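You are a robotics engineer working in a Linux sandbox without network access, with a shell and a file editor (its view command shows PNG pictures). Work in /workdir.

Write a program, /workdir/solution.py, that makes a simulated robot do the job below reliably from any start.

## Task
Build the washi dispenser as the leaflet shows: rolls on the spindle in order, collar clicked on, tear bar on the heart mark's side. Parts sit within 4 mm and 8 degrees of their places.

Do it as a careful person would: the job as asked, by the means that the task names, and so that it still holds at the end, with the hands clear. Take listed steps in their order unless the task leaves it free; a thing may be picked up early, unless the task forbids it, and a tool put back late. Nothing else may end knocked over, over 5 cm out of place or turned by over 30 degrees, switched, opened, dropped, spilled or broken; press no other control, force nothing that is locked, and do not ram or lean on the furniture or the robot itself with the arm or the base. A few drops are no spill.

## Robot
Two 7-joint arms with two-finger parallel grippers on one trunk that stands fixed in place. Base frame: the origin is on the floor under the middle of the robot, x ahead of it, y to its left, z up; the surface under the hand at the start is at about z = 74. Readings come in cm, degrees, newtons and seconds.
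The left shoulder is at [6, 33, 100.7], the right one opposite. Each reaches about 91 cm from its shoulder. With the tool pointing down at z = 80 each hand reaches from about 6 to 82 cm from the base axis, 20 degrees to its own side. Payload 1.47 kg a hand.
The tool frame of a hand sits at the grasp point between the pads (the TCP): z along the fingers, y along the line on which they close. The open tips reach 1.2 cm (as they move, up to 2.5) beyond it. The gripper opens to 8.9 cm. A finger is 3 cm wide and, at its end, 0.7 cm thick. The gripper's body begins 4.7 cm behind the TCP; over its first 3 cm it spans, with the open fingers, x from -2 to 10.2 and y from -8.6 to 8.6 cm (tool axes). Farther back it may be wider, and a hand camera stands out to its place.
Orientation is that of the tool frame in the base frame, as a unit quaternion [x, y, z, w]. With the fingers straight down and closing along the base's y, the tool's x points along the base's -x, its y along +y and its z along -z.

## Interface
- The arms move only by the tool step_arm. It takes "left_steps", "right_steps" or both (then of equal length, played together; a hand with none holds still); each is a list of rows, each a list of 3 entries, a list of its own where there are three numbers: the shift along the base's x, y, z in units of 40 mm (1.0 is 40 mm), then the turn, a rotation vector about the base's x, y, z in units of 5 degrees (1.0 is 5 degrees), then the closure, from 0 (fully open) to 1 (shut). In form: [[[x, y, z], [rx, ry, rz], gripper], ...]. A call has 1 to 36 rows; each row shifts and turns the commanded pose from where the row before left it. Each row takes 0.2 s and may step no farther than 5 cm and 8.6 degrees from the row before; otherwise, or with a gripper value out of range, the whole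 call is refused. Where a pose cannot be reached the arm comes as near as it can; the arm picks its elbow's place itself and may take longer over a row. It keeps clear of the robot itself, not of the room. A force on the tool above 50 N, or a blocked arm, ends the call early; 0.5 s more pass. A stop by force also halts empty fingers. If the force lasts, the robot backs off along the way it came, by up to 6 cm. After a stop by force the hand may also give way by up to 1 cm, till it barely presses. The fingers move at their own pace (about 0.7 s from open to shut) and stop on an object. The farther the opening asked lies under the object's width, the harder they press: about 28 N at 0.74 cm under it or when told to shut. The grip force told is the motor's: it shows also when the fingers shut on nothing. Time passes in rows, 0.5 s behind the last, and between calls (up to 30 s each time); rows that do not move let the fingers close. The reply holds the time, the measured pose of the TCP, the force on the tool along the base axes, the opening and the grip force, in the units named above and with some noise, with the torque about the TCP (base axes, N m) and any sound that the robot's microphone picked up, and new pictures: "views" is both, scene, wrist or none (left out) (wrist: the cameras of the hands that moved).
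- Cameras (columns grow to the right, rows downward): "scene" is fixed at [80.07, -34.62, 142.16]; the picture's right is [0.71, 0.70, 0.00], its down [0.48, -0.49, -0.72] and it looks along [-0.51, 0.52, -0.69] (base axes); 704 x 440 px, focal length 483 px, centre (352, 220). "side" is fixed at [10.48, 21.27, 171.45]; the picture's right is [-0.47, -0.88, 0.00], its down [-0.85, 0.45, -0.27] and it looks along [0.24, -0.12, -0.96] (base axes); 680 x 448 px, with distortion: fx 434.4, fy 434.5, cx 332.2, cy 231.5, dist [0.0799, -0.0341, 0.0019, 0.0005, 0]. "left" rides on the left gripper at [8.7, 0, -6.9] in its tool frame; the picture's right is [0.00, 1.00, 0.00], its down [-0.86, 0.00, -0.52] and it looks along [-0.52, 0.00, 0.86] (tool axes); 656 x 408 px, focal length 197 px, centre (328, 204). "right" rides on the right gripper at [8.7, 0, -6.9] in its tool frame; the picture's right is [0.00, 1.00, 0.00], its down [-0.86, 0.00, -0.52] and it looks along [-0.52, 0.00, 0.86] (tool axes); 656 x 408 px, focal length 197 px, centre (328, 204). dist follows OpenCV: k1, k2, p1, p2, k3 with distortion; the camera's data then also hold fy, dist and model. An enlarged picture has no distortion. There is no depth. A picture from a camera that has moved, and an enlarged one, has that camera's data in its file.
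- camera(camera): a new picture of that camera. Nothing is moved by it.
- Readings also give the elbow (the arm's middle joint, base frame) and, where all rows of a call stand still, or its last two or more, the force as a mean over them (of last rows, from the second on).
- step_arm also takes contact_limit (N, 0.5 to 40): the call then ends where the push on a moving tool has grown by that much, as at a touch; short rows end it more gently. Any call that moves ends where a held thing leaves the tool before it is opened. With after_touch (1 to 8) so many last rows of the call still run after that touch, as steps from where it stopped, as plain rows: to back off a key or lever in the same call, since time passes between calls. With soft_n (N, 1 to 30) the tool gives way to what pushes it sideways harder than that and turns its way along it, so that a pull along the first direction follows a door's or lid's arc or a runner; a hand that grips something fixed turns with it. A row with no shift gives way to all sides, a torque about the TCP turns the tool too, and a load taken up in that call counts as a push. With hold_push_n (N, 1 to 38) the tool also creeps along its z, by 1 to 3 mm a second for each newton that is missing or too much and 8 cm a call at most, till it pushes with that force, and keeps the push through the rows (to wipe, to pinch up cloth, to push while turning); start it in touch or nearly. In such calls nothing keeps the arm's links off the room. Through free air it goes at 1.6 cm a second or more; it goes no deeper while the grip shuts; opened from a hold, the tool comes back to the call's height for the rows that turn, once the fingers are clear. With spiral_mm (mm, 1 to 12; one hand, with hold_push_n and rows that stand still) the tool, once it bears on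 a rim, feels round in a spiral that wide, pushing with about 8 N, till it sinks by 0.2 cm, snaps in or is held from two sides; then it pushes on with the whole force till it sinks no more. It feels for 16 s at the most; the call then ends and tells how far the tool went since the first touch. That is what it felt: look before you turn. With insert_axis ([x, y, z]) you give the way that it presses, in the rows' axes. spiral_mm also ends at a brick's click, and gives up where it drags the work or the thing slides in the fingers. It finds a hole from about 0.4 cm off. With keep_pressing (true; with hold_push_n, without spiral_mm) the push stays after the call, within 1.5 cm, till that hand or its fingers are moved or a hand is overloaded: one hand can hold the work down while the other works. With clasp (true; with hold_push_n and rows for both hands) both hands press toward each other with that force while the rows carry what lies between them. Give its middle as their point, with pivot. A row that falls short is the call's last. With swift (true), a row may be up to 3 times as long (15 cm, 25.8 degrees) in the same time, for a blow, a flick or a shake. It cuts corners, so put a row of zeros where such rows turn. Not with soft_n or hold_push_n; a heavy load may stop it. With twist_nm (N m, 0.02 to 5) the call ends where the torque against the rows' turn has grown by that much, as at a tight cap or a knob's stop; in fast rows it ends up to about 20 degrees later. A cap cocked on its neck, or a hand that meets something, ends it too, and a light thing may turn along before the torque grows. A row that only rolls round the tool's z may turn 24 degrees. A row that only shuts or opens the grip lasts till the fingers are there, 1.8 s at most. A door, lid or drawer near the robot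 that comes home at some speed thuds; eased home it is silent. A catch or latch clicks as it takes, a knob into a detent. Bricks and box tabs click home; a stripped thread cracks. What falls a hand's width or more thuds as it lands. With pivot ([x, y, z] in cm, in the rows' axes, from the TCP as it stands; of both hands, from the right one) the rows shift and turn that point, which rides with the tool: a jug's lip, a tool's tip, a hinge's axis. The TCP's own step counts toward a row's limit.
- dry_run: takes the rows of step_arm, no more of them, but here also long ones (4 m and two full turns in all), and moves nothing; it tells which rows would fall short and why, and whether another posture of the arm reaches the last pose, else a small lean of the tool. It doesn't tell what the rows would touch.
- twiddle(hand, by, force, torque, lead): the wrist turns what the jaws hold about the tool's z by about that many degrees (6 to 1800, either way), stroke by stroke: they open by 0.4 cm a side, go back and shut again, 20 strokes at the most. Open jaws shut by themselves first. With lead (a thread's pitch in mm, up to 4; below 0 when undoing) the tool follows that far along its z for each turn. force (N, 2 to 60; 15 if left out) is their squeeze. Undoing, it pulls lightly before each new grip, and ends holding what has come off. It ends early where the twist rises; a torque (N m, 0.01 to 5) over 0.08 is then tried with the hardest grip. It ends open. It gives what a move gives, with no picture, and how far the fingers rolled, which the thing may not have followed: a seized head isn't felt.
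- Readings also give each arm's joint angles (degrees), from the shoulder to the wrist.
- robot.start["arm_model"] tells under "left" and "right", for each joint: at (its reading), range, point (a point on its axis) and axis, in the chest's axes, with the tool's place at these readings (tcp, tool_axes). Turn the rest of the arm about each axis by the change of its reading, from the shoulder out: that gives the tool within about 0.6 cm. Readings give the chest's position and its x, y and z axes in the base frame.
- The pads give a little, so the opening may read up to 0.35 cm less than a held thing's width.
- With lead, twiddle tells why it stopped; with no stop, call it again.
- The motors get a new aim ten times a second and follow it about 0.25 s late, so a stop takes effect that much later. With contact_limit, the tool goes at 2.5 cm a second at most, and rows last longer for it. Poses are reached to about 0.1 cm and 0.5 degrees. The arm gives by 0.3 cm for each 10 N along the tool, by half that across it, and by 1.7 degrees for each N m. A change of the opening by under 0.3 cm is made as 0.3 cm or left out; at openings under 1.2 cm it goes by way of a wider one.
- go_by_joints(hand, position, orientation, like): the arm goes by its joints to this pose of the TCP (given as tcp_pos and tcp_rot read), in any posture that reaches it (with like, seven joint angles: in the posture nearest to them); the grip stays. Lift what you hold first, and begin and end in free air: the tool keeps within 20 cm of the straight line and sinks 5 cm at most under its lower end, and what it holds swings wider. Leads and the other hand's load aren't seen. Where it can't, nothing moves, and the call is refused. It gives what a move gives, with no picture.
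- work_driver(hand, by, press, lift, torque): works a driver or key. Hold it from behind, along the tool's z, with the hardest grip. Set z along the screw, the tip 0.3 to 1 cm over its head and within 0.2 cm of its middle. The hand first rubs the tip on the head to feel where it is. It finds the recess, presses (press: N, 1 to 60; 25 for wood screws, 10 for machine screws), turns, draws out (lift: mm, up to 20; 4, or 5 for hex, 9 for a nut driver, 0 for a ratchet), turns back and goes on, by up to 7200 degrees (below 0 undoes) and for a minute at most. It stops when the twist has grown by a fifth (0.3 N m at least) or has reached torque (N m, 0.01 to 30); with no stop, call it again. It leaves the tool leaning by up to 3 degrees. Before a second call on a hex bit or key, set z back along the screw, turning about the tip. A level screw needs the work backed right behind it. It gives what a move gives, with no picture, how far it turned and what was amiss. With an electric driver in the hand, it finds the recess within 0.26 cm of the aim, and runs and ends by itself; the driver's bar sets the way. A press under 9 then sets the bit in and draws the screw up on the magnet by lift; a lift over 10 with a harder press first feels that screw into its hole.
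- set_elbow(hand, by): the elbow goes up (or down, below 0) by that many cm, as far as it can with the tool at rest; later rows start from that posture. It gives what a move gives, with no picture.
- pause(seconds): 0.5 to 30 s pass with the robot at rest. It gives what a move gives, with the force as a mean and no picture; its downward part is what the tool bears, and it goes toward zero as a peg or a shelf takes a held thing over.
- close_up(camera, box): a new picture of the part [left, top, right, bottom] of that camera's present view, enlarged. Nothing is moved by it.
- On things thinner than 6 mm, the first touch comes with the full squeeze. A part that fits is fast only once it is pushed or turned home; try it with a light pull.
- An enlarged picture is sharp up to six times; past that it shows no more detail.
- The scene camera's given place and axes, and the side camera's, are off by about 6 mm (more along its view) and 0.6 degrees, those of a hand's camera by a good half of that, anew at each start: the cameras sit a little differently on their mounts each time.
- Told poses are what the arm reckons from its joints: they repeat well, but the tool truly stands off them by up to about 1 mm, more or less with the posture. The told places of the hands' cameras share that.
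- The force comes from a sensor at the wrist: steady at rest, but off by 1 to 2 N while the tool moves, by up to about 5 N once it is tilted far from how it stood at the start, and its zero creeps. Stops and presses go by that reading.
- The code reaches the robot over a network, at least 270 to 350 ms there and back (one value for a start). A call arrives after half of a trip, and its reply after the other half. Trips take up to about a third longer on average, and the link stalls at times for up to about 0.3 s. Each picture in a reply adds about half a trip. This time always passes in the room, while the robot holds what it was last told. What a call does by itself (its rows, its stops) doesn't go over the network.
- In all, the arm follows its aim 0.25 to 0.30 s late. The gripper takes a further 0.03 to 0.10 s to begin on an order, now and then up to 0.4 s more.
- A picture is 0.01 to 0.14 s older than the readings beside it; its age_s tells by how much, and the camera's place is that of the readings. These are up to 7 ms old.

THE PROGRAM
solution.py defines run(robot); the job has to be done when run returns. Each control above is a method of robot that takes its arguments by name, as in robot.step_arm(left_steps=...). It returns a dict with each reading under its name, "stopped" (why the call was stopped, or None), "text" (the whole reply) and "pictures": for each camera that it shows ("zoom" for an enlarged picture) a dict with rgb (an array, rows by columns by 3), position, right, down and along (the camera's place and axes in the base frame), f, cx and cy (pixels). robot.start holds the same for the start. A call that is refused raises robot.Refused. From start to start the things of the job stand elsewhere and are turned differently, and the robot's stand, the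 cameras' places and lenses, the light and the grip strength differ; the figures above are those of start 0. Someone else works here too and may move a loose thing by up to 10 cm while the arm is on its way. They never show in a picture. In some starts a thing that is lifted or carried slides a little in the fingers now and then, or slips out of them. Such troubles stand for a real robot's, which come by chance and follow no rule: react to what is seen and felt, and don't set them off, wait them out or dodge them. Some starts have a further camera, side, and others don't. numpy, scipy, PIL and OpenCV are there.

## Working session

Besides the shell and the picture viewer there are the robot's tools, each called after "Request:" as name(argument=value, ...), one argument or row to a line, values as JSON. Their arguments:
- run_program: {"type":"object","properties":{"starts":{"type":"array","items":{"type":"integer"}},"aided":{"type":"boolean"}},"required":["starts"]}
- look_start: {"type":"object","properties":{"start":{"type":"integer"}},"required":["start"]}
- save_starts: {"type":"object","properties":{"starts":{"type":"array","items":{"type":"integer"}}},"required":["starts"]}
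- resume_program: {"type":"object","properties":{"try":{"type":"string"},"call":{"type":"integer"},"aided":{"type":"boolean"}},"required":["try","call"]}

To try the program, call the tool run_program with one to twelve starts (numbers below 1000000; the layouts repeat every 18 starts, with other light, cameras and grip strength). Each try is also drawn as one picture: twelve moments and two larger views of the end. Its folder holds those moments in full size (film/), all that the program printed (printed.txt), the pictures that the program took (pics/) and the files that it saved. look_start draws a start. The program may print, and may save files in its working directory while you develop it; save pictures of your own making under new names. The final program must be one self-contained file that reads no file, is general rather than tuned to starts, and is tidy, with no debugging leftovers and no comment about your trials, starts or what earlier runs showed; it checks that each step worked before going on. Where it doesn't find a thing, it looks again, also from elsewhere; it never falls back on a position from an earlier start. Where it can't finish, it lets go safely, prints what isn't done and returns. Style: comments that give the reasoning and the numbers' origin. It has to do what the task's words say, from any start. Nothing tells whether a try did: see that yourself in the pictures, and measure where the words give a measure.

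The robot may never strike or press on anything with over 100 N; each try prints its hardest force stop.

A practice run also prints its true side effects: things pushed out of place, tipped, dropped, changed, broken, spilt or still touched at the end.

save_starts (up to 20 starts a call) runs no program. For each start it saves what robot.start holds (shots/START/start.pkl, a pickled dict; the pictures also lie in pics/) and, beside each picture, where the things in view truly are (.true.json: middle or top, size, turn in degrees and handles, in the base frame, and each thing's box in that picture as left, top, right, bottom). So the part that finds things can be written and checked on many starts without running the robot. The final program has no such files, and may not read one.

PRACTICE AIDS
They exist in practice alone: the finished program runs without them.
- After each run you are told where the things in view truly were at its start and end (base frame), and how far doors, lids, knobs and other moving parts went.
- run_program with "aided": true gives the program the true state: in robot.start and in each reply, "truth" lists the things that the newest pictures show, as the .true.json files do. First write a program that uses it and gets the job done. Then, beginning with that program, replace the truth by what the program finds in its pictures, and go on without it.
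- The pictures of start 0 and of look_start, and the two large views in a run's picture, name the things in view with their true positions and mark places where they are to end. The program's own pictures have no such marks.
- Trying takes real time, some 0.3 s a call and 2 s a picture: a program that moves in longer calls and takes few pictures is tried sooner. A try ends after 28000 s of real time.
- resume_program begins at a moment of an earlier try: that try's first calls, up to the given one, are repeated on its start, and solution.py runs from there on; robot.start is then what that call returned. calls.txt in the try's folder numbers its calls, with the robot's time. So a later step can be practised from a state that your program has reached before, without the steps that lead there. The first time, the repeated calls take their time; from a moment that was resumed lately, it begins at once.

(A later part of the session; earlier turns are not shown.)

```bash
cd /workdir && cat src/45_kinds.py src/50_place.py src/20_parts.py
```

```text
# ------------------------------------------------------------------ how parts lie and are held

class Grasp:
    """A way to hold a part: the tool's pose in the part's frame, with a cost that ranks it.

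    The pads close along y on a point of the part. The fingers point along -z, leaning by pitch about y.
    They go so far that their lowest corner is reach beyond that point, measured along beyond.
    The opening asked lies squeeze under the width; a centimetre gives the full grip.
    """
    by_edges = False

    def __init__(self, cost, width, point, pitch, reach, beyond=-Z, turned=False, squeeze=1.0):
        self.cost, self.width, self.squeeze = cost, width, squeeze
        R = turn(pitch * Y) @ turn(180 * turned * Z) @ DOWN
        corners = np.array([(side * x, 0, tip(width) - z) for side in (-1, 1) for x, z in ((1.2, 0), (1.5, 0.3))])
        # The point lies on the pads' middle line, shifted toward the corner that goes farthest.
        middle = np.array([np.clip(3 * beyond @ R[:, 0], -0.6, 0.6), 0, 0])
        back = (((corners - middle) @ R.T @ beyond).max() - reach) / (beyond @ R[:, 2])
        self.tool = pose(point - R @ (middle + back * Z), R)


class EdgeGrasp(Grasp):
    """A plate that has fallen flat is taken by two edges, from the side that its face looks to.

    The tips go nearly to its lower face. It can't be built in like this and has to pass to the other hand.
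    """
    by_edges = True

    def __init__(self, width, thickness, point, across, face):
        super().__init__(0, width, 0 * Z, 0, thickness / 2 - 0.15)
        self.tool = pose(point, np.c_[np.cross(across, face), across, face]) @ self.tool


class Kind:
    """What the search and the planner need to know of a kind of part."""

    def __init__(self, shape, stances, grasps, round_=False, turns=(np.eye(3),), sure=0.55):
        self.shape, self.stances, self.round, self.sure = shape, stances, round_, sure
        self.turns = [pose(R=R) for R in turns]         # the turns that leave it as it is, but for spins
        self.spins = [pose(R=turn(a * Z)) for a in range(0, 360, 15 if round_ else 360)]
        self.likenesses = [flip @ spin for flip in self.turns for spin in self.spins]
        self.grasps = [grasp for grasp in grasps
                       if gap(hand_at(grasp.tool, grasp.width + 0.4), [(shape, np.eye(4))]) > 0.1]

    def fit(self, shape, T, shift, tilt):
        """A fit from the guess T; a round part's spin can't be seen and stays as it is."""
        return Fit(shape, T, [shift] * 3 + [tilt, tilt, 0.01 if self.round else tilt], T[:3, :3])

    def nearest(self, now, place):
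        """Of the poses that amount to place, the one that takes the least turning from now."""
        options = [place @ S for S in self.turns]
        if self.round:
            options = [pose(T[:3, 3], swing(now[:3, 2], T[:3, 2]) @ now[:3, :3]) for T in options]
        return min(options, key=lambda T: apart(now, T)[1])


def stances(height, lean, headings=(0,), floors=(BOARD_Z,)):
    return [pose((floor + height) * Z, turn(a * Z) @ turn(lean)) for floor in floors for a in headings]


FLOORS, UPRIGHT = (TABLE_Z, BOARD_Z), 0 * Z


def disc(shape, radius, height, squeeze, either_way):
    """A roll or the collar: flat, tipped over the board's edge or on its rim. The tips stay 0.3 cm short of
    its far face, which keeps them off the board and off the roll below."""
    lying = (stances(height / 2, UPRIGHT, floors=FLOORS) + stances(0.5, 26 * Y, range(0, 360, 45))
             + stances(radius - 0.4, 90 * Y, range(0, 180, 15)))
    grasps = [Grasp(abs(pitch) / 6, 2 * radius, 0 * Z, side + pitch, height / 2 - 0.3, beyond, squeeze=squeeze)
              for side, beyond in ((0, -Z), (180, Z))[:2 - either_way] for pitch in (0, 20, -20, 45, -45)]
    return Kind(shape, lying, grasps, True, (np.eye(3), turn(180 * X))[:1 + either_way], 0.62)


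def rod_grasps(cost, radius, stations, pitches, reach):
    """Grasps across a round thing, from beside it or nearly end on, with the camera on either side."""
    return [Grasp(cost + abs(station - stations[0]) / 5 + ((pitch - 45) / 25) ** 2, 2 * radius, station * Z, pitch,
                  *((reach, -X) if pitch > 30 else (0.8, -Z)), turned)
            for station in stations for pitch in pitches for turned in (False, True)]


# The full grip flattens a roll by 0.4 cm, and it has only 0.1 cm of play on the barrel. Asked for 0.35 cm
# under its width, the fingers press with about 6 N and flatten it by about that play.
ROLLS = disc(ROLL, ROLL_R, ROLL_H, 0.35, either_way=True)

# The collar's faces look alike, but it clicks on only one way up, the way it is laid out.
COLLARS = disc(COLLAR, COLLAR_R, COLLAR_H, 1.0, either_way=False)

# A lying spindle rests on its flange and its barrel's end, 3 degrees off level. Where its barrel is hemmed in,
# it is taken by the long pin, with at least 1.5 cm of that between the pads so that it can't swing out.
SPINDLES = Kind(SPINDLE, stances(1.4, 93 * Y, range(0, 360, 5)) + stances(PIN_END, UPRIGHT, floors=FLOORS),
                rod_grasps(0, BARREL_R, (0.5, 2.3, -1.5), (0, 20, 35, 45, 55, 70, 90, 110), 1.0)
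                + rod_grasps(1.5, PIN_R, (5.6,), (0, 20, 35, 45), 0.9) + rod_grasps(1.5, PIN_R, (6.0,), (55, 70), 0.9),
                True, sure=0.45)

# On the loaded spindle the rolls have play along the barrel, so only their common outline is relied on.
LOADED = SPINDLE.joined(Shape().rod(ROLL_R, FLANGE_TOP + 0.1, BARREL_END - 0.1), np.eye(4))
LOADED = LOADED.joined(COLLAR, pose((BARREL_END + COLLAR_H / 2) * Z))
LOADEDS = Kind(LOADED, stances(ROLL_R - 0.4, 90 * Y, range(0, 360, 5)),
               rod_grasps(0, ROLL_R, (0, -1.2, 1.2), (35, 45, 55, 65, 85), 1.4), True, sure=0.42)

# A cheek that has fallen lies on either face or stands on its tab. It is taken by its faces, best from its top.
CHEEKS = Kind(CHEEK, stances(-0.2, 90 * X, range(0, 360, 8)) + stances(-0.2, -90 * X, range(0, 360, 8))
              + stances(TAB, UPRIGHT, range(0, 360, 6)),
              [Grasp(abs(pitch) / 20, CHEEK_T, np.array(point), pitch, 0.8, turn(pitch * Y) @ -Z, turned)
               for point, pitches in (((0, 0, 3), (0, 20, -20, 45, -45)), ((3.1, 0, 1.4), (90,)),
                                      ((-3.1, 0, 1.2), (-90,)), ((0, 0, -0.4), (180,)))
               for pitch in pitches for turned in (False, True)]
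              + [EdgeGrasp(5.0, CHEEK_T, -1.7 * Z, across, face) for across in (X, -X) for face in (Y, -Y)], sure=0.45)

BARS = Kind(BAR, stances(-0.35, 90 * X, range(0, 180, 4)) + stances(BAR_H / 2, UPRIGHT, range(0, 180, 4)),
            [Grasp(abs(pitch) / 20 + abs(x), BAR_T, x * X, pitch, 0.5) for pitch in (0, 20, -20) for x in (0, -1.5, 1.5)]
            + [EdgeGrasp(BAR_H, BAR_T, x * X, Z, Y) for x in (-5.5, -4.5, -3.3, -2.2, 2.2, 3.3, 4.5, 5.5)],
            turns=(np.eye(3), turn(180 * X), turn(180 * Y), turn(180 * Z)), sure=0.45)


# ------------------------------------------------------------------ the workplace

class Thing:
    """Something on the table. Its pose is None while it is not known, and once it is built into another."""

    def __init__(self, name, shape, T=None):
        self.name, self.shape, self.pose = name, shape, T


class Part(Thing):
    def __init__(self, name, kind):
        super().__init__(name, kind.shape)
        self.kind = kind
        self.last = None        # where it was last known to be
        self.places = []        # where it stands if it is in a holder, or on its way into a joint

    def lose(self):
        if self.pose is not None:
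            self.last, self.pose = self.pose, None


# The robot's own platform and the pole on it, as the scene camera shows them.
PLINTH_X, PLINTH_Y = 17, 47
PLINTH = Shape(2).box((-15, PLINTH_X), (-PLINTH_Y, PLINTH_Y), (60, 75)).box((-8, 9), (-5, 5), (75, 150))

# The room that loose parts can take up before they are found: the spindle is 13 cm long and may stand.
UNSEEN = Shape(20).box((15, 85), (-60, 60), (TABLE_Z, TABLE_Z + 14.5))


class Workplace:
    """The two arms among the things on the table: where they can go and what they can see."""

    def __init__(self, robot):
        self.robot = robot
        self.arms = [Arm(robot, "left"), Arm(robot, "right")]
        # Till the board is found, the walls are taken to be as near as the robot's platform lets them be.
        self.walls = Thing("walls", WALLS, pose((PLINTH_X - TABLE_FRONT, -PLINTH_Y - WALL_Y, BOARD_Z)))
        self.surroundings = [Thing("table", TABLE, np.eye(4)), Thing("plinth", PLINTH, np.eye(4)), self.walls]
        self.things = list(self.surroundings)

    def other(self, arm):
        return self.arms[arm is self.arms[0]]

    def scenery(self, *without):
        """All that is known to stand about, as (shape, pose), but for what the hands hold."""
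        without += tuple(arm.load for arm in self.arms)
        return [(thing.shape, thing.pose) for thing in self.things if thing.pose is not None and thing not in without]

    def room(self, arm, q, scenery, other_q, width=None):
        """How far the arm at the joints q, with its load, is from the scenery and from the other arm."""
        other = self.other(arm)
        shapes, (links, housings) = arm.shapes(arm.kin.forward(q)[0], width), arm.kin.links(q)
        scenery, others = scenery + other.shapes(other.kin.forward(other_q)[0]), other.kin.links(other_q)[0]
        return min(gap(shapes, scenery), np.linalg.norm(links[:, None] - others, axis=2).min() - 2 * LINK_R,
                   *(shape.distance(carry(inv(T), others)).min() - LINK_R for shape, T in shapes),
                   *(shape.distance(carry(inv(T), np.r_[links, housings])).min() - LINK_R for shape, T in scenery))

    def route(self, arm, goal, scenery):
        """Joint waypoints to the goal: straight there if that is clear, else over raised points."""
        @functools.lru_cache(None)
        def room(*q):
            return self.room(arm, np.array(q), scenery, self.other(arm).joints)

        def raised(q, height, aside=0 * X):
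            T = arm.kin.forward(q)[0]
            return arm.kin.solve(shifted(T, max(height - T[2, 3], 0) * Z + aside), q, 0)[0]

        def clear(a, b, margin):
            ends = min(room(*a), room(*b))
            least = min(margin, ends - 0.1 * abs(ends) - 0.01)
            return all(room(*q) > least for q in np.linspace(a, b, 2 + int(np.abs(b - a).max() / 0.04)))

        if room(*goal) < 0.2:
            return None
        ways = [[goal]]
        for height in (90, 96, 103, 112):
            up, over = raised(arm.joints, height), raised(goal, height)
            ways += [[up, goal], [over, goal], [up, over, goal]]
        ways.append([up, arm.rest, over, goal])
        for azimuth in range(0, 360, 45):
            aside = raised(arm.joints, arm.tool[2, 3] + 5, 12 * turn(azimuth * Z) @ X)
            ways += [[aside, goal], [aside, over, goal]]
        for k, start in itertools.product((1, 2, 4), (arm.joints, up)):     # some joints first, then the others
            if start is not None:
                ways += [[start, np.r_[a[:k], b[k:]], goal] for a, b in ((start, goal), (goal, start))]
        # A way keeps 2 cm from everything, for the models' errors, unless its ends are tighter or none does.
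        for margin, way in itertools.product((2.0, 1.0, 0.4), ways):
            if (all(q is not None and room(*q) > 0.2 for q in way)
                    and all(clear(a, b, margin) for a, b in zip([arm.joints] + way, way))):
                return way
        return None

    def rise(self, arm):
        """Straight up, till the hand is above anything that may lie about unseen or comes near the other arm."""
        T, q = arm.tool, arm.joints
        while gap(arm.shapes(T), [(UNSEEN, np.eye(4))]) < 1.5:
            q = arm.kin.solve(shifted(T, Z), q, 0)[0]
            if q is None or self.room(arm, q, [], self.other(arm).joints) < 1.5:
                break
            T = shifted(T, Z)
        if T is not arm.tool:
            arm.line(T, 0.5, contact_limit=15)
            arm.aim = arm.tool

    def go(self, arm, goal, unseen):
        """Take the arm to these joints if there is a clear way; tells whether there was."""
        if unseen:
            self.rise(arm)
        way = self.route(arm, goal, self.scenery() + [(UNSEEN, np.eye(4))] * unseen)
        for q in way or []:
            if np.abs(q - arm.joints).max() > 0.02:
                arm.swing_to(q)
        return way is not None

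    def make_way(self, arm, unseen=False):
        """Send the other arm to rest, after this one if this one shuts it in."""
        other = self.other(arm)
        return self.go(other, other.rest, unseen) or (self.go(arm, arm.rest, unseen) and self.go(other, other.rest, unseen))

    def travel(self, arm, goal, unseen=False):
        """Take the arm to these joints; the other arm is sent to rest if it is in the way."""
        if not (self.go(arm, goal, unseen) or (self.make_way(arm, unseen) and self.go(arm, goal, unseen))):
            raise Trouble(f"there is no clear way for the {arm.side} arm")

    def screens(self, arm):
        """What of the two hands can stand in the way of this hand's camera."""
        return hand_at(arm.tool, arm.width)[:2] + hand_at(self.other(arm).tool, self.other(arm).width)

    def look(self, arm, points, margin=0.0):
        """A close-up of the points, and of that much round them, by that hand's camera."""
        points = (np.asarray(points)[:, None] + margin * np.vstack([np.eye(3), -np.eye(3)])).reshape(-1, 3)
        reply = self.robot.close_up(camera=arm.side, box=arm.frame_round(points))
        return View(reply["pictures"]["zoom"], arm.mount, self.screens(arm))

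    def look_from_above(self, arms, target, azimuths, elevation, distance):
        """Bring the arm that gets there most easily to a view of the target from one of these azimuths."""
        scenery = self.scenery() + [(UNSEEN, np.eye(4))]

        def candidate(arm, azimuth, aim):
            yield abs(aim - 15) / 50
            q, cost = arm.kin.posture(arm.vantage(target, azimuth, elevation, distance, aim))
            yield cost
            yield 0.2 * np.abs(q - arm.joints).max() if self.room(arm, q, scenery, self.other(arm).rest) > 2 else np.inf
            return arm, q

        free = [arm for arm in arms if not arm.load]
        best = cheapest(candidate(*case) for case in itertools.product(free, azimuths, (15, 28, 2)))
        if best is None:
            return None
        arm, q = best
        if apart(self.other(arm).tool, pose(target))[0] < 45:
            self.make_way(arm, unseen=True)
        self.travel(arm, q, unseen=True)
        return arm


def block(centre, half):
    """The corners of an upright box."""
    return centre + np.array(list(itertools.product((-1, 1), repeat=3))) * half


def level(T, z):
    return pose((T[0, 3], T[1, 3], z), turn(heading(T[:3, 0]) * Z))


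# ------------------------------------------------------------------ the kit
# All measures of the kit were taken from calibrated close-ups of its parts.

TABLE_Z = 74.0          # given with the robot
BOARD_Z = TABLE_Z + 1   # the kit's board is 1 cm thick

# Tints: the logarithms of red over green and of green over blue, and how far light and colour cast move them.
WOOD, RED, WHITE = (0.26, 0.39, 0.22), (0.6, -0.11, 0.33), (0.02, 0.04, 0.2)

# Spindle: z runs from the flange to the long pin, the origin is in the middle.
PIN_END, FLANGE_FOOT, FLANGE_TOP, BARREL_END = 6.5, -5.15, -3.95, 3.95
PIN_R, BARREL_R, FLANGE_R = 0.4, 1.5, 1.9
SPINDLE = (Shape(tint=WOOD).rod(PIN_R, 0.1 - PIN_END, FLANGE_FOOT).rod(FLANGE_R, FLANGE_FOOT + 0.14, FLANGE_TOP - 0.14)
           .rod(BARREL_R, FLANGE_TOP, BARREL_END - 0.33).rod(PIN_R, BARREL_END - 0.33, PIN_END - 0.1)
           .rim(PIN_R, -PIN_END, -1, 0.1).rim(FLANGE_R, FLANGE_FOOT, -1, 0.14).rim(FLANGE_R, FLANGE_TOP, 1, 0.14)
           .rim(BARREL_R, BARREL_END, 1, 0.33).rim(PIN_R, PIN_END, 1, 0.1))

# Roll and collar: z is the axis. A roll's white core shows as a bright ring on both faces.
ROLL_R, ROLL_H, COLLAR_R, COLLAR_H = 2.1, 1.5, 1.9, 1.2
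ROLL = Shape().rod(ROLL_R, -ROLL_H / 2, ROLL_H / 2)
COLLAR = Shape(tint=WHITE).rod(COLLAR_R, -0.5, 0.5).rod(COLLAR_R - 0.1, -COLLAR_H / 2, COLLAR_H / 2, False)
for face in (-1, 1):
    ROLL.circle(1.55, face * 0.76, 1).circle(1.70, face * 0.76, -1).rim(ROLL_R, face * 0.76, face, 0.02)
    COLLAR.circle(0.43, face * 0.6, 1).circle(1.8, face * 0.6, -1).circle(COLLAR_R, face * 0.5)

# Cheek: a 0.6 cm plate in the x-z plane, the origin at the root of its tab, the bar's slit toward -x.
TAB, CHEEK_T, CHEEK_TOP = 1.45, 0.6, 5.3
NOTCH_X, NOTCH_Z, SLIT_X, SLIT_Z, SLIT_TOP = 1.35, 3.6, -3.05, 2.22, 3.5
CHEEK_OUTLINE = [(-2.5, 0), (-4.25, 0), (-4.25, 3.27), (-4.0, 3.5), (-3.36, 3.5), (-3.21, 3.3), (-3.21, 2.22),
                 (-2.88, 2.22), (-2.88, 3.3), (-2.68, 3.56), (-0.45, 5.3), (0.62, 5.3), (0.92, 4.8), (0.92, 3.6),
                 (1.78, 3.6), (1.78, 4.8), (2.08, 5.3), (3.16, 5.3), (4.35, 3.2), (4.35, 0), (2.5, 0),
                 (2.5, -1.3), (2.37, -1.45), (-2.37, -1.45), (-2.5, -1.3)]
CHEEK = Shape(tint=WOOD)
for piece in (CHEEK_OUTLINE[1:6] + [(-3.21, 0)], CHEEK_OUTLINE[8:13] + [(0.92, 0), (-2.88, 0)],
              CHEEK_OUTLINE[15:20] + [(1.78, 0)], CHEEK_OUTLINE[20:] + [(-2.5, 2.22), (2.5, 2.22)],
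              [(-4.25, 0), (-4.25, 2.22), (0, 3.6), (1.78, 3.6), (4.35, 0)]):
    CHEEK.prism(piece, -CHEEK_T / 2, CHEEK_T / 2, (0, 2, 1))
for (x0, z0), (x1, z1) in zip(CHEEK_OUTLINE, np.roll(CHEEK_OUTLINE, -1, 0)):
    for y in (-CHEEK_T / 2, CHEEK_T / 2):
        CHEEK.line((x0, y, z0), (x1, y, z1))
    CHEEK.line((x0, -0.24, z0), (x0, 0.24, z0))

# Tear bar: long in x, thin in y, the origin in the middle.
BAR_L, BAR_T, BAR_H = 12.8, 0.3, 2.2
BAR = Shape(tint=RED).box((-6.4, 6.4), (-0.15, 0.15), (-1.1, 1.1))
for face in (-1, 1):
    BAR.frame((-6.4, 6.4), (-0.15, 0.15), face * 1.1)
    for y in (-0.15, 0.15):
        BAR.line((face * 6.4, y, -1.1), (face * 6.4, y, 1.1))

# Base: the origin in the middle of its top, the heart on its -x side, a slot for a cheek at each end.
BASE_H, SLOT_Y = 2.0, 5.55
BASE = Shape(0.25).box((-5.2, 5.2), (-7.2, 7.2), (-BASE_H, -0.04)).frame((-5.2, 5.2), (-7.2, 7.2), 0, -1)
for y in (-SLOT_Y, SLOT_Y):
    BASE.frame((-2.52, 2.52), (y - 0.32, y + 0.32), -0.04, 1)

# The stand, whose hole holds the spindle upright; the origin in the middle of its top.
STAND = Shape().box((-2.5, 2.5), (-2.5, 2.5), (-1.8, -0.06)).frame((-2.49, 2.49), (-2.49, 2.49), -0.01)
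STAND.circle(0.43, -0.06, 1)
ON_STAND = pose(-FLANGE_FOOT * Z)      # the spindle in it

# The board with the stand, the cheeks' rack and the bar's rests; the origin in the middle of its top.
STAND_ON_BOARD = pose((10, -5.5, 1.8))
RACK_SLOTS = [pose((x, 19.5, 1.75), turn(-90 * Z)) for x in (-3, -9)]
BAR_REST = pose((6.5, 19, 1.5), turn(90 * Z))
HOLDERS = [Shape(0.25).box(x, y, (0, top)) for x, y, top in
           (((-11, -1), (15, 24), 1.7), ((4.5, 8.5), (14.2, 15.8), 1.3), ((4.5, 8.5), (22.2, 23.8), 1.3))]
BOARD = (Shape(0.5).box((-15, 15), (-28, 28), (-1, 0)).frame((-15, 15), (-28, 28), 0)
         .frame((-11, -1), (15, 24), 1.7).frame((7.5, 12.5), (-8, -3), 1.8))

# The leaflet, a sheet 42 cm wide that leans back by 30 degrees; the origin in the middle of its foot.
LEAFLET = Shape(0.6).prism([(0, 0), (15.3, 26.5), (19.3, 0)], -21, 21, (0, 2, 1))
LEAFLET.line((0, -21, 0.3), (0, 21, 0.3))
for y in (-21, 21):
    LEAFLET.line((0, y, 0), (11.5, y, 20))

# The table. Round the board, in its frame: the room to leave to other people's things beside its far
# corners, the table's front edge, and the walls to the right and behind with 2 cm to spare.
TABLE = Shape(20).box((0, 120), (-80, 80), (TABLE_Z - 5, TABLE_Z))
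NEIGHBOURS = [Shape(0.6).box((8, 35), (31, 55), (-1, 6)).box((11.5, 31), (34.5, 52), (-1, 10)),
              Shape(0.6).box((9, 30), (-52, -30.5), (-1, 3.5))]
TABLE_FRONT, WALL_Y = -20, -60
WALLS = Shape(20).box((-90, 80), (-80, WALL_Y), (-1, 120)).box((58, 80), (-80, 120), (-1, 120))

# The leaflet's steps 2 to 6, from the flange up, with each roll's colour relative to its white core.
ROLL_COLOURS = {"pink": (0.94, 0.61, 0.74), "teal": (0.25, 0.64, 0.65), "orange": (0.95, 0.59, 0.30),
                "purple": (0.54, 0.43, 0.76), "black": (0.29, 0.29, 0.32)}
```

```bash
cd /workdir && cat src/40_arm.py dev/tail.py dev/drop.py dev/lg.sh dev/ctx.sh
```

```text
# ------------------------------------------------------------------ the arms

class Trouble(Exception):
    """A step went wrong in a way that another try, after a new look, may mend."""


DOWN = np.diag([-1.0, 1.0, -1.0])      # fingers straight down, the camera on the robot's side
OPEN = 8.9                             # the gripper's full opening
CAMERA_AT = np.array([8.7, 0, -6.9])   # in the tool frame


def tip(width):
    """How far the fingertips reach beyond the TCP: they ride on 5.5 cm links (measured by touch)."""
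    return np.sqrt(5.5 ** 2 - (width / 2 - 0.85) ** 2) - 2.98


@functools.lru_cache(None)
def fingers(width):
    """Pads with rounded corners, their backs and the linkage, as pictures of the hand show them."""
    shape, end, y = Shape(0.12), tip(width), width / 2
    pad = [(s * x, end - z) for s in (-1, 1) for x, z in ((1.2, 0), (1.5, 0.3), (1.5, 4))]
    linkage = [(y + 0.1, end - 4), (y + 1.4, end - 3.7), (5.3 + 0.42 * width, -3.8 - 0.33 * width),
               (4.9, -9), (min(y + 0.1, 3.3), -4.8)]
    for side in (-1, 1):
        shape.prism(pad, *sorted((side * y, side * (y + 0.7))), (0, 2, 1))
        shape.box((-0.9, 0.9), (side * y, side * (y + 1.35)), (end - 4.3, end - 0.8))
        shape.prism([(side * a, b) for a, b in linkage], -1.4, 1.4, (1, 2, 0))
    return shape


PALM = (Shape(0.3).prism([(-2.2, -4.7), (2.2, -4.7), (3.8, -15), (-3.8, -15)], -5, 5, (0, 2, 1))
        .box((-5.5, -3), (-2, 2), (-12, -7.7)).box((-4.5, 4.5), (-5.3, 5.3), (-22, -15)))
CAMERA = (Shape(0.3).prism([(7.3, -7.5), (9.4, -6.1), (10.9, -8.5), (8.6, -9.9)], -1.5, 1.5, (0, 2, 1))
          .prism([(2, -8.6), (8.6, -8.3), (8.6, -10), (2, -13.5)], -3.2, 3.2, (0, 2, 1)))    # with room for its mount
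LINK_R = 6.5    # no link of the arm is thicker


def hand_at(T, width):
    return [(fingers(round(float(np.clip(width, 0, OPEN)), 1)), T), (PALM, T), (CAMERA, T)]


class Kinematics:
    """The arm's joints after robot.start["arm_model"]; angles in radians in here."""

    def __init__(self, model, chest):
        self.zero = np.radians(model["at"])
        self.low, self.high = np.radians(model["range"]).T
        self.points = carry(chest, model["point"])
        self.axes = unit(np.array(model["axis"]) @ chest[:3, :3].T)
        self.tool = chest @ pose(model["tcp"], Rotation.from_matrix(np.transpose(model["tool_axes"])).as_matrix())

    def forward(self, q):
        """The tool's pose, and each joint's point and axis."""
        R, t, points, axes = np.eye(3), np.zeros(3), [], []
        for point, axis, own in zip(self.points, self.axes,
                                    Rotation.from_rotvec(self.axes * (q - self.zero)[:, None]).as_matrix()):
            points.append(R @ point + t)
            axes.append(R @ axis)
            R = R @ own
            t = points[-1] - R @ point
        return pose(t, R) @ self.tool, np.array(points), np.array(axes)

    def links(self, q):
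        """Points along the upper arm, the forearm and the wrist, and in the housings beside elbow and wrist."""
        _, points, axes = self.forward(q)
        ends = points[[1, 3, 5, 6]]
        return (np.vstack([np.linspace(a, b, n) for a, b, n in zip(ends, ends[1:], (5, 8, 3))]),
                np.array([points[k] + side * out * axes[k] for k, out in ((3, 6), (5, 3)) for side in (-1, 1)]))

    def solve(self, T, q, tidy):
        """Joints near q for the pose T, and how nimble the arm is there; tidy keeps the elbow upright."""
        for _ in range(40):
            now, points, axes = self.forward(q)
            # A radian counts as 20 cm, about the hand's length.
            error = np.r_[T[:3, 3] - now[:3, 3], 20 * np.radians(rotvec(T[:3, :3] @ now[:3, :3].T))]
            J = np.vstack([np.cross(axes, now[:3, 3] - points).T, 20 * axes.T])
            back = J.T @ np.linalg.inv(J @ J.T + 0.3 * np.eye(6))
            spare = np.linalg.svd(J)[2][-1]
            step = back @ error - tidy * spare * (spare @ (q * [0, 0, 0.9, 0, 0.1, 0, 0]))
            q = q + step * min(1, 0.5 / max(np.abs(step).max(), 1e-9))
            if np.abs(step).max() < 0.003:
                break
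        if tidy:
            q = (q + np.pi) % (2 * np.pi) - np.pi
        margin = np.minimum(q - self.low, self.high - q).min()
        if np.linalg.norm(error) > 0.15 or margin < np.radians(9 if tidy else 4):
            return None, 0
        return q, np.linalg.svd(J)[1][-1]

    def posture(self, T, also=()):
        """Joints for T from which straight moves to the other poses are easy, and that posture's cost."""
        wrist = T[:3, 3] - 20 * T[:3, 2] - self.points[0]
        if np.linalg.norm(wrist) > 74:      # beyond the stretched arm
            return None, np.inf
        for twist in (0, 80, -80):
            seed = np.radians([heading(wrist) * self.axes[0, 2], 0, 0, 110, twist, 60, 0])
            q, nimble = self.solve(T, seed, 1)
            for other in also:
                if q is not None:
                    there, nimble_there = self.solve(other, q, 0)
                    nimble = min(nimble, nimble_there if there is not None and np.abs(there - q).max() < 0.8 else 0)
            if q is not None and nimble > 3 and abs(q[2]) < 1 and abs(q[4]) < 2.3:
                return q, 8 / nimble + 0.3 * abs(q[4]) + 0.2 * max(0, abs(q[6]) - 2)
        return None, np.inf


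class Arm:
    """One arm: its readings, what it holds, and the moves that the job is made of."""

    def __init__(self, robot, side):
        self.robot, self.side = robot, side
        start = robot.start
        self.kin = Kinematics(start["arm_model"][side], pose(start["chest position"], np.transpose(start["chest axes"])))
        self.mount = np.eye(4)                  # the camera's true pose in its told one
        self.load = self.hold = None            # the held part, and its pose in the tool frame
        self.closure = 0.0
        self.read(start)
        self.aim = self.tool
        picture = start["pictures"][side]
        self.lens = picture["f"], np.array([picture["cx"], picture["cy"]]), np.array(picture["rgb"].shape[1::-1])
        self.camera = inv(self.tool) @ View(picture, self.mount).told
        # At rest the hand hangs high, right before its shoulder: clear of the other one and of the wall.
        self.rest = self.kin.posture(pose(self.kin.points[0] + (26, 0, 9), turn(180 * Z) @ DOWN))[0]

    def read(self, reply):
        self.reply = reply
        self.tool = pose(reply[self.side + "_tcp_pos"], Rotation.from_quat(reply[self.side + "_tcp_rot"]).as_matrix())
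        self.joints = np.radians(reply[self.side + "_joint angles"])
        self.width = reply[self.side + "_gripper_width"]
        if self.load:
            self.load.pose = self.tool @ self.hold
            if not self.grips(self.load_width):
                part, self.load, self.aim = self.load, None, self.tool
                part.lose()
                raise Trouble(f"the {part.name} has left the fingers")

    def grips(self, width):
        """Whether the fingers press on something this wide. Their pads give by up to 0.35 cm."""
        return self.reply[self.side + "_gripper_force"] > 1 and max(width - 0.45, width / 2) < self.width < width + 0.25

    def heard(self, sound):
        return sound in str(self.reply.get("heard"))

    def take(self, part, hold):
        self.load, self.hold, self.load_width = part, hold, self.width
        part.pose = self.tool @ hold

    def shapes(self, T=None, width=None):
        """The hand with its load, as it stands or as it would at T."""
        T = self.tool if T is None else T
        return hand_at(T, width or self.width) + ([(self.load.shape, T @ self.hold)] if self.load else [])

    def rows(self, rows, **options):
        self.read(self.robot.step_arm(**{self.side + "_steps": rows}, **options))
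        if self.reply["stopped"]:
            self.aim = self.tool
        return not self.reply["stopped"]

    def still(self, count):
        return [[[0, 0, 0], [0, 0, 0], self.closure]] * count

    def line(self, T, pace=1.5, **options):
        """Go straight to T at pace cm a row; tells whether the move ran to its end."""
        shift, twist = T[:3, 3] - self.aim[:3, 3], rotvec(T[:3, :3] @ self.aim[:3, :3].T)
        count = int(max(np.linalg.norm(shift) / pace, np.linalg.norm(twist) / 4)) + 1
        rows = [[(shift / count / 4).tolist(), (twist / count / 5).tolist(), self.closure]] * count
        self.aim = T
        return all(self.rows(rows[k:k + 36], **options) for k in range(0, count, 36))

    def move(self, T, pace=1.5, **options):
        """A straight move that has to arrive."""
        arrived = self.line(T, pace, **options)
        distance, off = apart(self.tool, T)
        if not arrived or distance > 0.5 or off > 3:
            self.aim = self.tool
            raise Trouble(f"the {self.side} hand was stopped {distance:.1f} cm short")

    def swing_to(self, q, splits=2):
        """Go by the joints; a move that the robot refuses is tried in halves, and at last as a straight one."""
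        T = self.kin.forward(q)[0]
        try:
            reply = self.robot.go_by_joints(hand=self.side, position=T[:3, 3].tolist(), like=np.degrees(q).tolist(),
                                            orientation=Rotation.from_matrix(T[:3, :3]).as_quat().tolist())
        except self.robot.Refused:
            if not splits:
                return self.move(T, 1)
            self.swing_to((self.joints + q) / 2, splits - 1)
            return self.swing_to(q, splits - 1)
        self.read(reply)
        self.aim = self.tool
        if apart(self.tool, T)[0] > 1:
            raise Trouble(f"the {self.side} arm was stopped on its way")

    def ask(self, width):
        """Set the opening for the next rows."""
        self.closure = float(np.clip(1 - width / OPEN, 0, 1))

    def open_to(self, width):
        """Open or close, and wait till the fingers stand."""
        self.ask(width)
        for _ in range(4):
            before = self.width
            self.rows(self.still(2))
            if abs(self.width - before) < 0.06:
                break

    def vantage(self, target, azimuth, elevation, distance, aim):
        """The tool's pose that shows the target aim degrees above the picture's middle, clear of the fingers."""
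        eye = target + distance * turn(azimuth * Z) @ turn(-elevation * Y) @ X
        tilt = 90 - elevation + aim - angle(self.camera[:3, 2], Z)
        R = turn((azimuth + 180) * Z) @ turn(-tilt * Y) @ DOWN
        return pose(eye - R @ self.camera[:3, 3], R)

    def frame_round(self, points):
        """The box of the camera's picture that holds the points; it is sharp up to six times enlarged."""
        f, centre, size = self.lens
        q = carry(inv(self.tool @ self.camera @ self.mount), points)
        pixels = (f * q[:, :2] / np.maximum(q[:, 2:], 1) + centre).clip(0, size)
        share = np.clip((np.ptp(pixels, axis=0) / size).max(), 1 / 6, 1)
        corner = ((pixels.min(0) + pixels.max(0) - share * size) / 2).clip(0, size * (1 - share))
        return [int(round(v)) for v in np.r_[corner, corner + share * size]]


# ---- dev only
import pickle,time,os,re,traceback
np.set_printoptions(precision=2,suppress=True,linewidth=200)
_L=open('log.txt','w'); _N=[0]; _T=[0]; _t0=time.time(); _REC=[]
def log(*a): print(f'[{_T[0]:.0f}s #{_N[0]}]',*a,file=_L,flush=True)
class Proxy:
    def __init__(s,r): s._r=r; s.start=r.start; s.Refused=r.Refused
    def __getattr__(s,n):
        f=getattr(s._r,n)
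        def g(**k):
            _N[0]+=1; r=f(**k); _T[0]=r.get('time',_T[0])
            t=r['text']
            if n in('step_arm','go_by_joints','pause'):
                x=[l for l in t.split('\n') if not re.match(r'(time|left_|right_|chest|left joints|right joints|stopped in row \d+ \(\w+ hand\): the force on the tool changed)',l) and l.strip()]
                if x: log('  TEXT',n,x)
            if n=='close_up': s.last=r['pictures']['zoom']
            return r
        return g
def _overlay(view,items,others=(),text=''):
    im=np.uint8(view.rgb[:,:,::-1]).copy()
    for sh,T in items:
        for u in view.trace(sh,T,[o for o in others if o[0] is not sh]+[o for o in items if o[0] is not sh])[1]: cv2.circle(im,tuple(int(a) for a in np.round(u*8)),6,(0,255,0),-1,shift=3)
    cv2.putText(im,text,(4,400),0,.55,(0,0,255),2)
    return im
def wrap(cls,name):
    def deco(f):
        old=getattr(cls,name); setattr(cls,name,lambda s,*a,**k:f(old,s,*a,**k))
    return deco
@wrap(Arm,'line')
def _(old,s,T,*a,**k):
    r=old(s,T,*a,**k); log('  line',s.side,T[:3,3],'err',s.tool[:3,3]-T[:3,3],rotvec(s.tool[:3,:3]@T[:3,:3].T),'F',s.reply[s.side+'_ft_force'],'w',s.width,str(s.reply['stopped'] or '')[:18]); return r
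@wrap(Arm,'swing_to')
def _(old,s,q,*a,**k):
    r=old(s,q,*a,**k); log('  swing',s.side,s.tool[:3,3],np.degrees(s.joints).round(),'dq',np.degrees(np.abs(s.joints-q).max()).round(1)); return r
@wrap(Arm,'open_to')
def _(old,s,w):
    r=old(s,w); log('  open',s.side,round(w,2),'->',s.width,s.reply[s.side+'_gripper_force'],'F',s.reply[s.side+'_ft_force']); return r
_V=[]
@wrap(Workplace,'look')
def _(old,s,arm,*a,**k):
    v=old(s,arm,*a,**k); v.n=_N[0]; v.rec=dict(pic={**s.robot.last,'rgb':cv2.imencode('.jpg',s.robot.last['rgb'],[1,97])[1]},side=arm.side,mount=arm.mount,tools={x.side:(x.tool,x.width) for x in s.arms}); _V.append(v); del _V[:-3]; return v
@wrap(Survey,'examine')
def _(old,s,arm,part,guess,*a,**k):
    f,v=old(s,arm,part,guess,*a,**k)
    log('examine',part.name,round(f.score,2),f.count,f.pose[:3,3],f.pose[:3,2],'d',np.array(apart(f.pose,guess)))
    cv2.imwrite(f'o{v.n:03d}_{part.name.split()[0]}.jpg',_overlay(v,[(part.shape,f.pose)],s.screens_of(part),f'{v.n} {part.name} {f.score:.2f}'))
    _REC.append(dict(what='examine',name=part.name,n=v.n,view=v.rec,pose=f.pose,guess=guess,score=f.score))
    return f,v
@wrap(Job,'sight')
def _(old,s,joint,V,*x):
    p0,h0=joint.part.pose,joint.host.pose; held=[a.side for a in s.arms if a.load is joint.part]
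    a,b=old(s,joint,V,*x)
    g=joint.part.kind.nearest(a.pose,b.pose@joint.place)
    log('sight' if held else 'CONFIRM',joint.part.name,len(V),round(a.score,2),a.count,a.change,'| host',round(b.score,2),b.count,b.change,'| obs',[(v.pose-v.told@v.rec['mount'])[:3,3] for v in V][1:],'' if held else ('ERR',(a.pose-g)[:3,3],round(apart(a.pose,g)[1],1)))
    for v in V: cv2.imwrite(f'o{v.n:03d}_{"sight" if held else "conf"}.jpg',_overlay(v,[(a.shape,a.pose),(joint.host.shape,b.pose)],s.screens_of(joint.host,joint.part),f'{v.n} {joint.part.name} {a.score:.2f} {b.score:.2f}'))
    _REC.append(dict(what='sight',held=held,name=joint.part.name,hostname=joint.host.name,n=V[0].n,views=[v.rec for v in V],pose=a.pose,host=b.pose,guess=p0,hostguess=h0,place=joint.place,score=(a.score,b.score)))
    return a,b
@wrap(Planner,'plan_pick')
def _(old,s,joint,*a,**k):
    t=time.time(); r=old(s,joint,*a,**k)
    if r is None: log('PLAN none',joint.part.name,joint.part.pose[:3,3],rotvec(joint.part.pose),f'{time.time()-t:.1f}s'); return r
    g=r[2]
    log('PLAN',joint.part.name,r[0].side,np.degrees(r[1]).round(),'w',g.width,'G',g.tool[:3,3],g.tool[:3,2],'open',r[4],f'{time.time()-t:.1f}s'); return r
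@wrap(Job,'lower')
def _(old,s,arm,joint,goal,height):
    r=old(s,arm,joint,goal,height); log('LOWER',joint.part.name,r,'height',height,'off',arm.tool[:3,3]-goal[:3,3]); return r
@wrap(Survey,'calibrate')
def _(old,s,arm):
    r=old(s,arm); log('CAL',arm.side,arm.mount[:3,3],rotvec(arm.mount),s.base.pose[:3,3]); return r
@wrap(Survey,'roll_at')
def _(old,s,view,T):
    r=old(s,view,T); log('colour',r and r.name); return r
@wrap(Job,'insist')
def _(old,s,action):
    log('STEP',action.args[0].part.name if hasattr(action,'args') else action.__name__); return old(s,action)
@wrap(Arm,'rows')
def _(old,s,rows,**k):
    r=old(s,rows,**k)
    if 'hold_push_n' in k: log('  push',k,s.tool[:3,3],s.reply[s.side+'_ft_force'])
    return r
_ti=Trouble.__init__
def _init(s,*a): log('TROUBLE',*a); _ti(s,*a)
Trouble.__init__=_init
_run=run
def run(robot):
    try: _run(Proxy(robot))
    except Exception: log(traceback.format_exc()); print(traceback.format_exc()[-500:])
    finally:
        pickle.dump(_REC,open('rec.pkl','wb')); log('END real',round(time.time()-_t0))
@wrap(Planner,'plan_handover')
def _(old,s,giver,joint,*a):
    t=time.time(); r=old(s,giver,joint,*a)
    log('PLANH',joint.part.name,giver.side,round(r[0],1),*(() if r[1] is None else (giver.kin.forward(r[1])[0][:3,3],r[3].tool[:3,3],r[3].tool[:3,2])),f'{time.time()-t:.1f}s'); return r
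@wrap(Survey,'proposals')
def _(old,s,kind,tiles):
    r=old(s,kind,tiles); name=[p.name for p in s.missing() if p.kind is kind][0]
    log('proposals',name,[(round(float(a),2),T[:3,3].round().astype(int).tolist()) for a,T in r[:6]])
    _REC.append(dict(what='tiles',name=name,n=tiles[0][0].n,tiles=[(v.rec,p) for v,p in tiles],things=[(t.name,t.pose) for t in s.things])); return r
@wrap(Survey,'recognise')
def _(old,s,arm,part,guess):
    T,v=old(s,arm,part,guess)
    if T is not None:
        log('RECOG',part.name,T[:3,3],T[:3,2],T[:3,1]); cv2.imwrite(f'r{v.n:03d}_{part.name.split()[0]}.jpg',_overlay(v,[(part.shape,T)],s.screens_of(part),f'{v.n} {part.name}'))
    return T,v
@wrap(Survey,'verify')
def _(old,s,part,eye):
    T=part.pose; old(s,part,eye); log('VERIFY',part.name,T[:3,3],'REFUTED' if part.pose is None else np.array(apart(T,part.pose)))
@wrap(Planner,'plan_drag')
def _(old,s,part,w):
    t=time.time(); r=old(s,part,w); log('PLAND',part.name,*((r[0].side,r[2][:3,3],r[3]) if r else ()),f'{time.time()-t:.1f}s'); return r
# ---- dev only: let parts fall on purpose, to practise the recovery
_DROP={}
@wrap(Job,'bring')
def _(old,s,arm,joint):
    p=joint.part; name='loaded' if p.kind is LOADEDS else p.name
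    if not _DROP:
        rnd=np.random.default_rng(int(s.robot.start['pictures']['right']['rgb'][::7,::7].sum())); _DROP['rnd']=rnd
        for group in DROP_GROUPS: _DROP[rnd.choice(group)]=rnd.uniform(.05,1)
        log('DROPS',{str(k):round(v,2) for k,v in _DROP.items() if k!='rnd'})
    if name in _DROP:
        share=_DROP.pop(name); q=s.plan_place(arm,joint,arm.hold,arm.width,arm.joints)[1]
        way=s.route(arm,q,s.scenery())
        if way:
            for w in way[:-1]: arm.swing_to(w)
            arm.swing_to(arm.joints+share*(q-arm.joints))
        log('DROP',name,p.pose[:3,3]); arm.open_to(arm.width+1.5)
    return old(s,arm,joint)
#!/bin/bash
# lg.sh run pattern
grep -E "$2" runs/$1/log.txt | sed -E -e 's/array\(//g' -e 's/ +/ /g' -e 's/\[ /[/g' -e 's/ \]/]/g' -e 's/([^0-9])0\.([0-9])/\1.\2/g' | cut -c1-${3:-210}
#!/bin/bash
# ctx.sh run pattern before after [width]
grep -v "TEXT [a-z_]* \['stops so far[^']*'\]$" runs/$1/log.txt | grep -m1 -B$3 -A$4 -E "$2" | sed -E -e 's/array\(//g' -e 's/ +/ /g' -e 's/\[ /[/g' -e 's/ \]/]/g' -e 's/([^0-9])0\.([0-9])/\1.\2/g' -e "s/'stops so far[^']*',? ?//" | cut -c1-${5:-220}
```

```bash
cd /workdir && cat src/10_geometry.py; ls runs | tail -30; nproc
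```

```text
import copy
import functools
import heapq
import itertools

import cv2
import numpy as np
from scipy.spatial.transform import Rotation

# ------------------------------------------------------------------ frames
# Lengths are in cm and angles in degrees. A pose is a 4 x 4 matrix.

X, Y, Z = np.eye(3)


def unit(v):
    return v / np.maximum(np.linalg.norm(v, axis=-1, keepdims=True), 1e-9)


def turn(rotvec):
    return Rotation.from_rotvec(np.array(rotvec, float), degrees=True).as_matrix()


def rotvec(R):
    return Rotation.from_matrix(R[:3, :3]).as_rotvec(degrees=True)


def pose(position=(0, 0, 0), R=np.eye(3)):
    T = np.eye(4)
    T[:3, :3], T[:3, 3] = R, position
    return T


def inv(T):
    return pose(-T[:3, :3].T @ T[:3, 3], T[:3, :3].T)


def carry(T, points):
    """Points of the frame T, told in the frame in which T is given."""
    return np.asarray(points, float) @ T[:3, :3].T + T[:3, 3]


def shifted(T, by):
    return pose(by) @ T


def nudged(T, change):
    """T after a shift and a turn (six numbers) in its own axes."""
    return T @ pose(change[:3], turn(change[3:6]))


def angle(a, b):
    return np.degrees(np.arccos(np.clip(unit(a) @ unit(b), -1, 1)))


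def heading(v):
    return np.degrees(np.arctan2(v[1], v[0]))


def swing(a, b):
    """The shortest turn that takes direction a to direction b."""
    axis = np.cross(a, b)
    return turn(angle(a, b) * unit(axis if np.linalg.norm(axis) > 1e-9 else np.cross(a, X + 0.1 * Y)))


def apart(A, B):
    """Distance and angle between two poses."""
    return np.linalg.norm(A[:3, 3] - B[:3, 3]), np.linalg.norm(rotvec(inv(A) @ B))


def between(A, B, share):
    return pose(A[:3, 3] + share * (B[:3, 3] - A[:3, 3]),
                turn(share * rotvec(B[:3, :3] @ A[:3, :3].T)) @ A[:3, :3])


def span(low, high, step):
    """Evenly spaced values from low to high, at most a step apart."""
    return np.linspace(low, high, int(np.ceil((high - low) / step - 1e-9)) + 1)


# ------------------------------------------------------------------ shapes

def ring(radius, z, spacing, bright=0):
    """Edge points round the z axis."""
    t = np.linspace(0, 2 * np.pi, max(24, round(2 * np.pi * radius / spacing)), endpoint=False)
    out = np.c_[np.cos(t), np.sin(t), 0 * t]
    return np.c_[radius * out + z * Z, np.cross(Z, out), bright * out]


class Shape:
    """A rigid thing: convex solids (for occlusion and clearance) and the edges that a camera sees.

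    An edge point has a tangent and, where one side of it is always the brighter one, a direction
    toward that side. Round parts also have tubes and soft rims, which show only where they make the outline.
    A thing of one colour has a tint.
    """

    def __init__(self, spacing=0.15, tint=None):
        self.spacing, self.tint = spacing, tint
        self.planes, self.firsts = np.zeros((0, 4)), []     # outward normal and offset; each solid's first
        self.wire = np.zeros((0, 3))                        # points along the solids' own edges
        self.edges, self.tubes, self.rims = np.zeros((0, 9)), [], []
        self.stretch = np.ones(3)                           # of the edges alone, for a ring that is squeezed

    def prism(self, outline, low, high, axes=(0, 1, 2)):
        """The hull of an outline in the first two of the axes, drawn out along the third."""
        a = cv2.convexHull(np.float32(outline))[:, 0].astype(float)
        b = np.roll(a, -1, 0)
        n = unit((b - a) @ [[0, -1], [1, 0]])
        order = np.argsort(axes)
        normals = np.vstack([np.c_[n, np.zeros(len(n))], Z, -Z])[:, order]
        step = 3 * self.spacing
        rim = np.vstack([np.linspace(p, q, int(np.linalg.norm(q - p) / step) + 1, False) for p, q in zip(a, b)])
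        wire = [np.c_[rim, np.full(len(rim), z)] for z in (low, high)]
        wire += [np.c_[a, np.full(len(a), z)] for z in span(low, high, step)[1:-1]]
        return self.solids(np.c_[normals, np.r_[(n * a).sum(1), high, -low]], [0], np.vstack(wire)[:, order])

    def solids(self, planes, firsts, wire):
        self.firsts = self.firsts + [len(self.planes) + first for first in firsts]
        self.planes, self.wire = np.vstack([self.planes, planes]), np.vstack([self.wire, wire])
        self.middle = (self.wire.min(0) + self.wire.max(0)) / 2
        self.radius = np.linalg.norm(self.wire - self.middle, axis=1).max()
        return self

    def box(self, x, y, z):
        return self.prism(list(itertools.product(x, y)), *z)

    def rod(self, radius, low, high, outlined=True):
        t = np.linspace(0, 2 * np.pi, 20, endpoint=False)
        if outlined:
            self.tubes.append((radius, low, high))
        return self.prism(radius * np.c_[np.cos(t), np.sin(t)], low, high)

    def line(self, a, b, bright=(0, 0, 0)):
        a, b = np.array(a, float), np.array(b, float)
        count = max(2, round(np.linalg.norm(b - a) / self.spacing))
        points = a + np.outer((np.arange(count) + 0.5) / count, b - a)
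        self.edges = np.vstack([self.edges, np.c_[points, np.tile(np.r_[unit(b - a), bright], (count, 1))]])
        return self

    def frame(self, x, y, z, bright=0):
        """A level rectangle; bright is 1 if it is brighter outside, -1 if inside."""
        c = np.array([(x[0], y[0], z), (x[1], y[0], z), (x[1], y[1], z), (x[0], y[1], z)], float)
        for a, b in zip(c, np.roll(c, -1, 0)):
            self.line(a, b, bright * unit(np.cross(b - a, Z)))
        return self

    def circle(self, radius, z, bright=0):
        self.edges = np.vstack([self.edges, ring(radius, z, self.spacing, bright)])
        return self

    def rim(self, radius, z, face, rounding):
        """The rounded edge between a tube and its end, which faces up (1) or down (-1)."""
        self.rims.append((ring(radius - rounding, z - face * rounding, self.spacing), face, rounding))
        return self

    def joined(self, other, T):
        """This shape with another one set at T in it. Outlines of round parts are kept only about z."""
        both, R = copy.copy(self), T[:3, :3]
        both.tint = None
        normals = other.planes[:, :3] @ R.T
        both.solids(np.c_[normals, other.planes[:, 3] + normals @ T[:3, 3]], other.firsts, carry(T, other.wire))
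        both.edges = np.vstack([self.edges, np.c_[carry(T, other.edges[:, :3]), other.edges[:, 3:6] @ R.T,
                                                  other.edges[:, 6:] @ R.T]])
        if R[2, 2] > 0.99:
            both.tubes = self.tubes + [(radius, low + T[2, 3], high + T[2, 3]) for radius, low, high in other.tubes]
            both.rims = self.rims + [(core + T[2, 3] * np.eye(9)[2], *rest) for core, *rest in other.rims]
        return both

    def squeezed(self, share):
        """This round shape as an oval that is narrower by that share along y."""
        oval = copy.copy(self)
        oval.stretch = np.array([1, 1 - share, 1])
        return oval

    def outline(self, eye):
        """The edge points that show from eye (in the shape's frame), with the tubes' outlines."""
        eye = eye / self.stretch
        # The markings on a face run together where it is seen at a graze.
        facing = np.abs((np.cross(self.edges[:, 3:6], self.edges[:, 6:]) * unit(eye - self.edges[:, :3])).sum(1))
        rows, distance = [self.edges[(facing > 0.2) | ~self.edges[:, 6:].any(1)]], np.hypot(eye[0], eye[1])
        for radius, low, high in self.tubes:
            if distance > 1.5 * radius:
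                z = span(low, high, self.spacing)[1:-1]
                for side in (-1, 1):
                    t = np.arctan2(eye[1], eye[0]) + side * np.arccos(radius / distance)
                    row = [radius * np.cos(t), radius * np.sin(t), 0, 0, 0, 1, 0, 0, 0]
                    rows.append(row + np.outer(z, np.eye(9)[2]))
        for core, face, rounding in self.rims:
            # The outline runs where the surface is square to the line of sight.
            normals = unit(np.cross(core[:, 3:6], eye - core[:, :3]))
            normals *= face * np.sign(normals[:, 2:])
            rows.append((core + np.pad(rounding * normals, ((0, 0), (0, 6))))[(normals * core[:, :3])[:, :2].sum(1) > 0])
        rows = np.vstack(rows)
        return rows[~self.hides(rows[:, :3], eye, -0.012)] * np.tile(self.stretch, 3)

    def inside(self):
        """A grid of points within the solids."""
        points = np.array(list(itertools.product(*(span(low + 0.13, high - 0.13, 0.5)
                                                   for low, high in zip(self.wire.min(0), self.wire.max(0))))))
        return points[self.distance(points) < -0.1]

    def hides(self, points, eye, grow):
        """Which of the points the solids, grown by that much, hide from eye."""
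        room = self.planes[:, 3] + grow - points @ self.planes[:, :3].T
        rate = (eye - points) @ self.planes[:, :3].T
        rate[np.abs(rate) < 1e-9] = 1e-9
        enter = np.maximum.reduceat(np.where(rate < 0, room / rate, 0), self.firsts, 1)
        leave = np.minimum.reduceat(np.where(rate > 0, room / rate, 1), self.firsts, 1)
        return (np.maximum(enter, 0) < np.minimum(leave, 1)).any(1)

    def distance(self, points):
        """Distance of each point from the solids; a little short near their corners."""
        beyond = points @ self.planes[:, :3].T - self.planes[:, 3]
        return np.maximum.reduceat(beyond, self.firsts, 1).min(1)


def gap(these, those, enough=3.0):
    """The least distance between two lists of (shape, pose), counted no farther than enough."""
    for (a, A), (b, B) in itertools.product(these, those):
        a_in_b = inv(B) @ A
        if b.distance(carry(a_in_b, [a.middle]))[0] > a.radius + enough:
            continue
        for one, other, T in ((a, b, a_in_b), (b, a, inv(a_in_b))):
            points = carry(T, one.wire)
            points = points[((points - other.middle) ** 2).sum(1) < (other.radius + enough) ** 2]
            if len(points):
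                enough = min(enough, other.distance(points).min())
        if enough < 0:
            break
    return enough


def in_sight(points, eye, screens):
    """Which of the points none of the screens, a list of (shape, pose), hides from eye."""
    seen = np.ones(len(points), bool)
    for shape, T in screens:
        back = inv(T)
        ends, start = carry(back, points[seen]), carry(back, eye)
        rays = unit(ends - start)
        if (np.linalg.norm(np.cross(rays, shape.middle - start), axis=1) < shape.radius).any():
            seen[seen] = ~shape.hides(ends, start, 0.04)
    return seen


def cheapest(candidates):
    """Best-first search; returns the best candidate's result, or None.

    A candidate is a generator that yields the costs it runs into, test by test, and returns its result.
    So the slow tests are spent on the promising ones alone.
    """
    heap = [(0.0, k, candidate) for k, candidate in enumerate(candidates)]
    while heap:
        cost, k, candidate = heapq.heappop(heap)
        try:
            cost += next(candidate)
        except StopIteration as end:
            return end.value
        if cost < np.inf:
            heapq.heappush(heap, (cost, k, candidate))
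    return None
021_start318
021_start320
021_start324
021_start325
021_start326
021_start327
021_start329
021_start331
021_start332
021_start335
021_start340
021_start341
022_start320
022_start332
022_start341
023_start346
023_start350
023_start351
024_start360
024_start361
024_start362
024_start363
024_start365
024_start366
024_start367
024_start369
024_start370
024_start373
024_start374
024_start375
2
```

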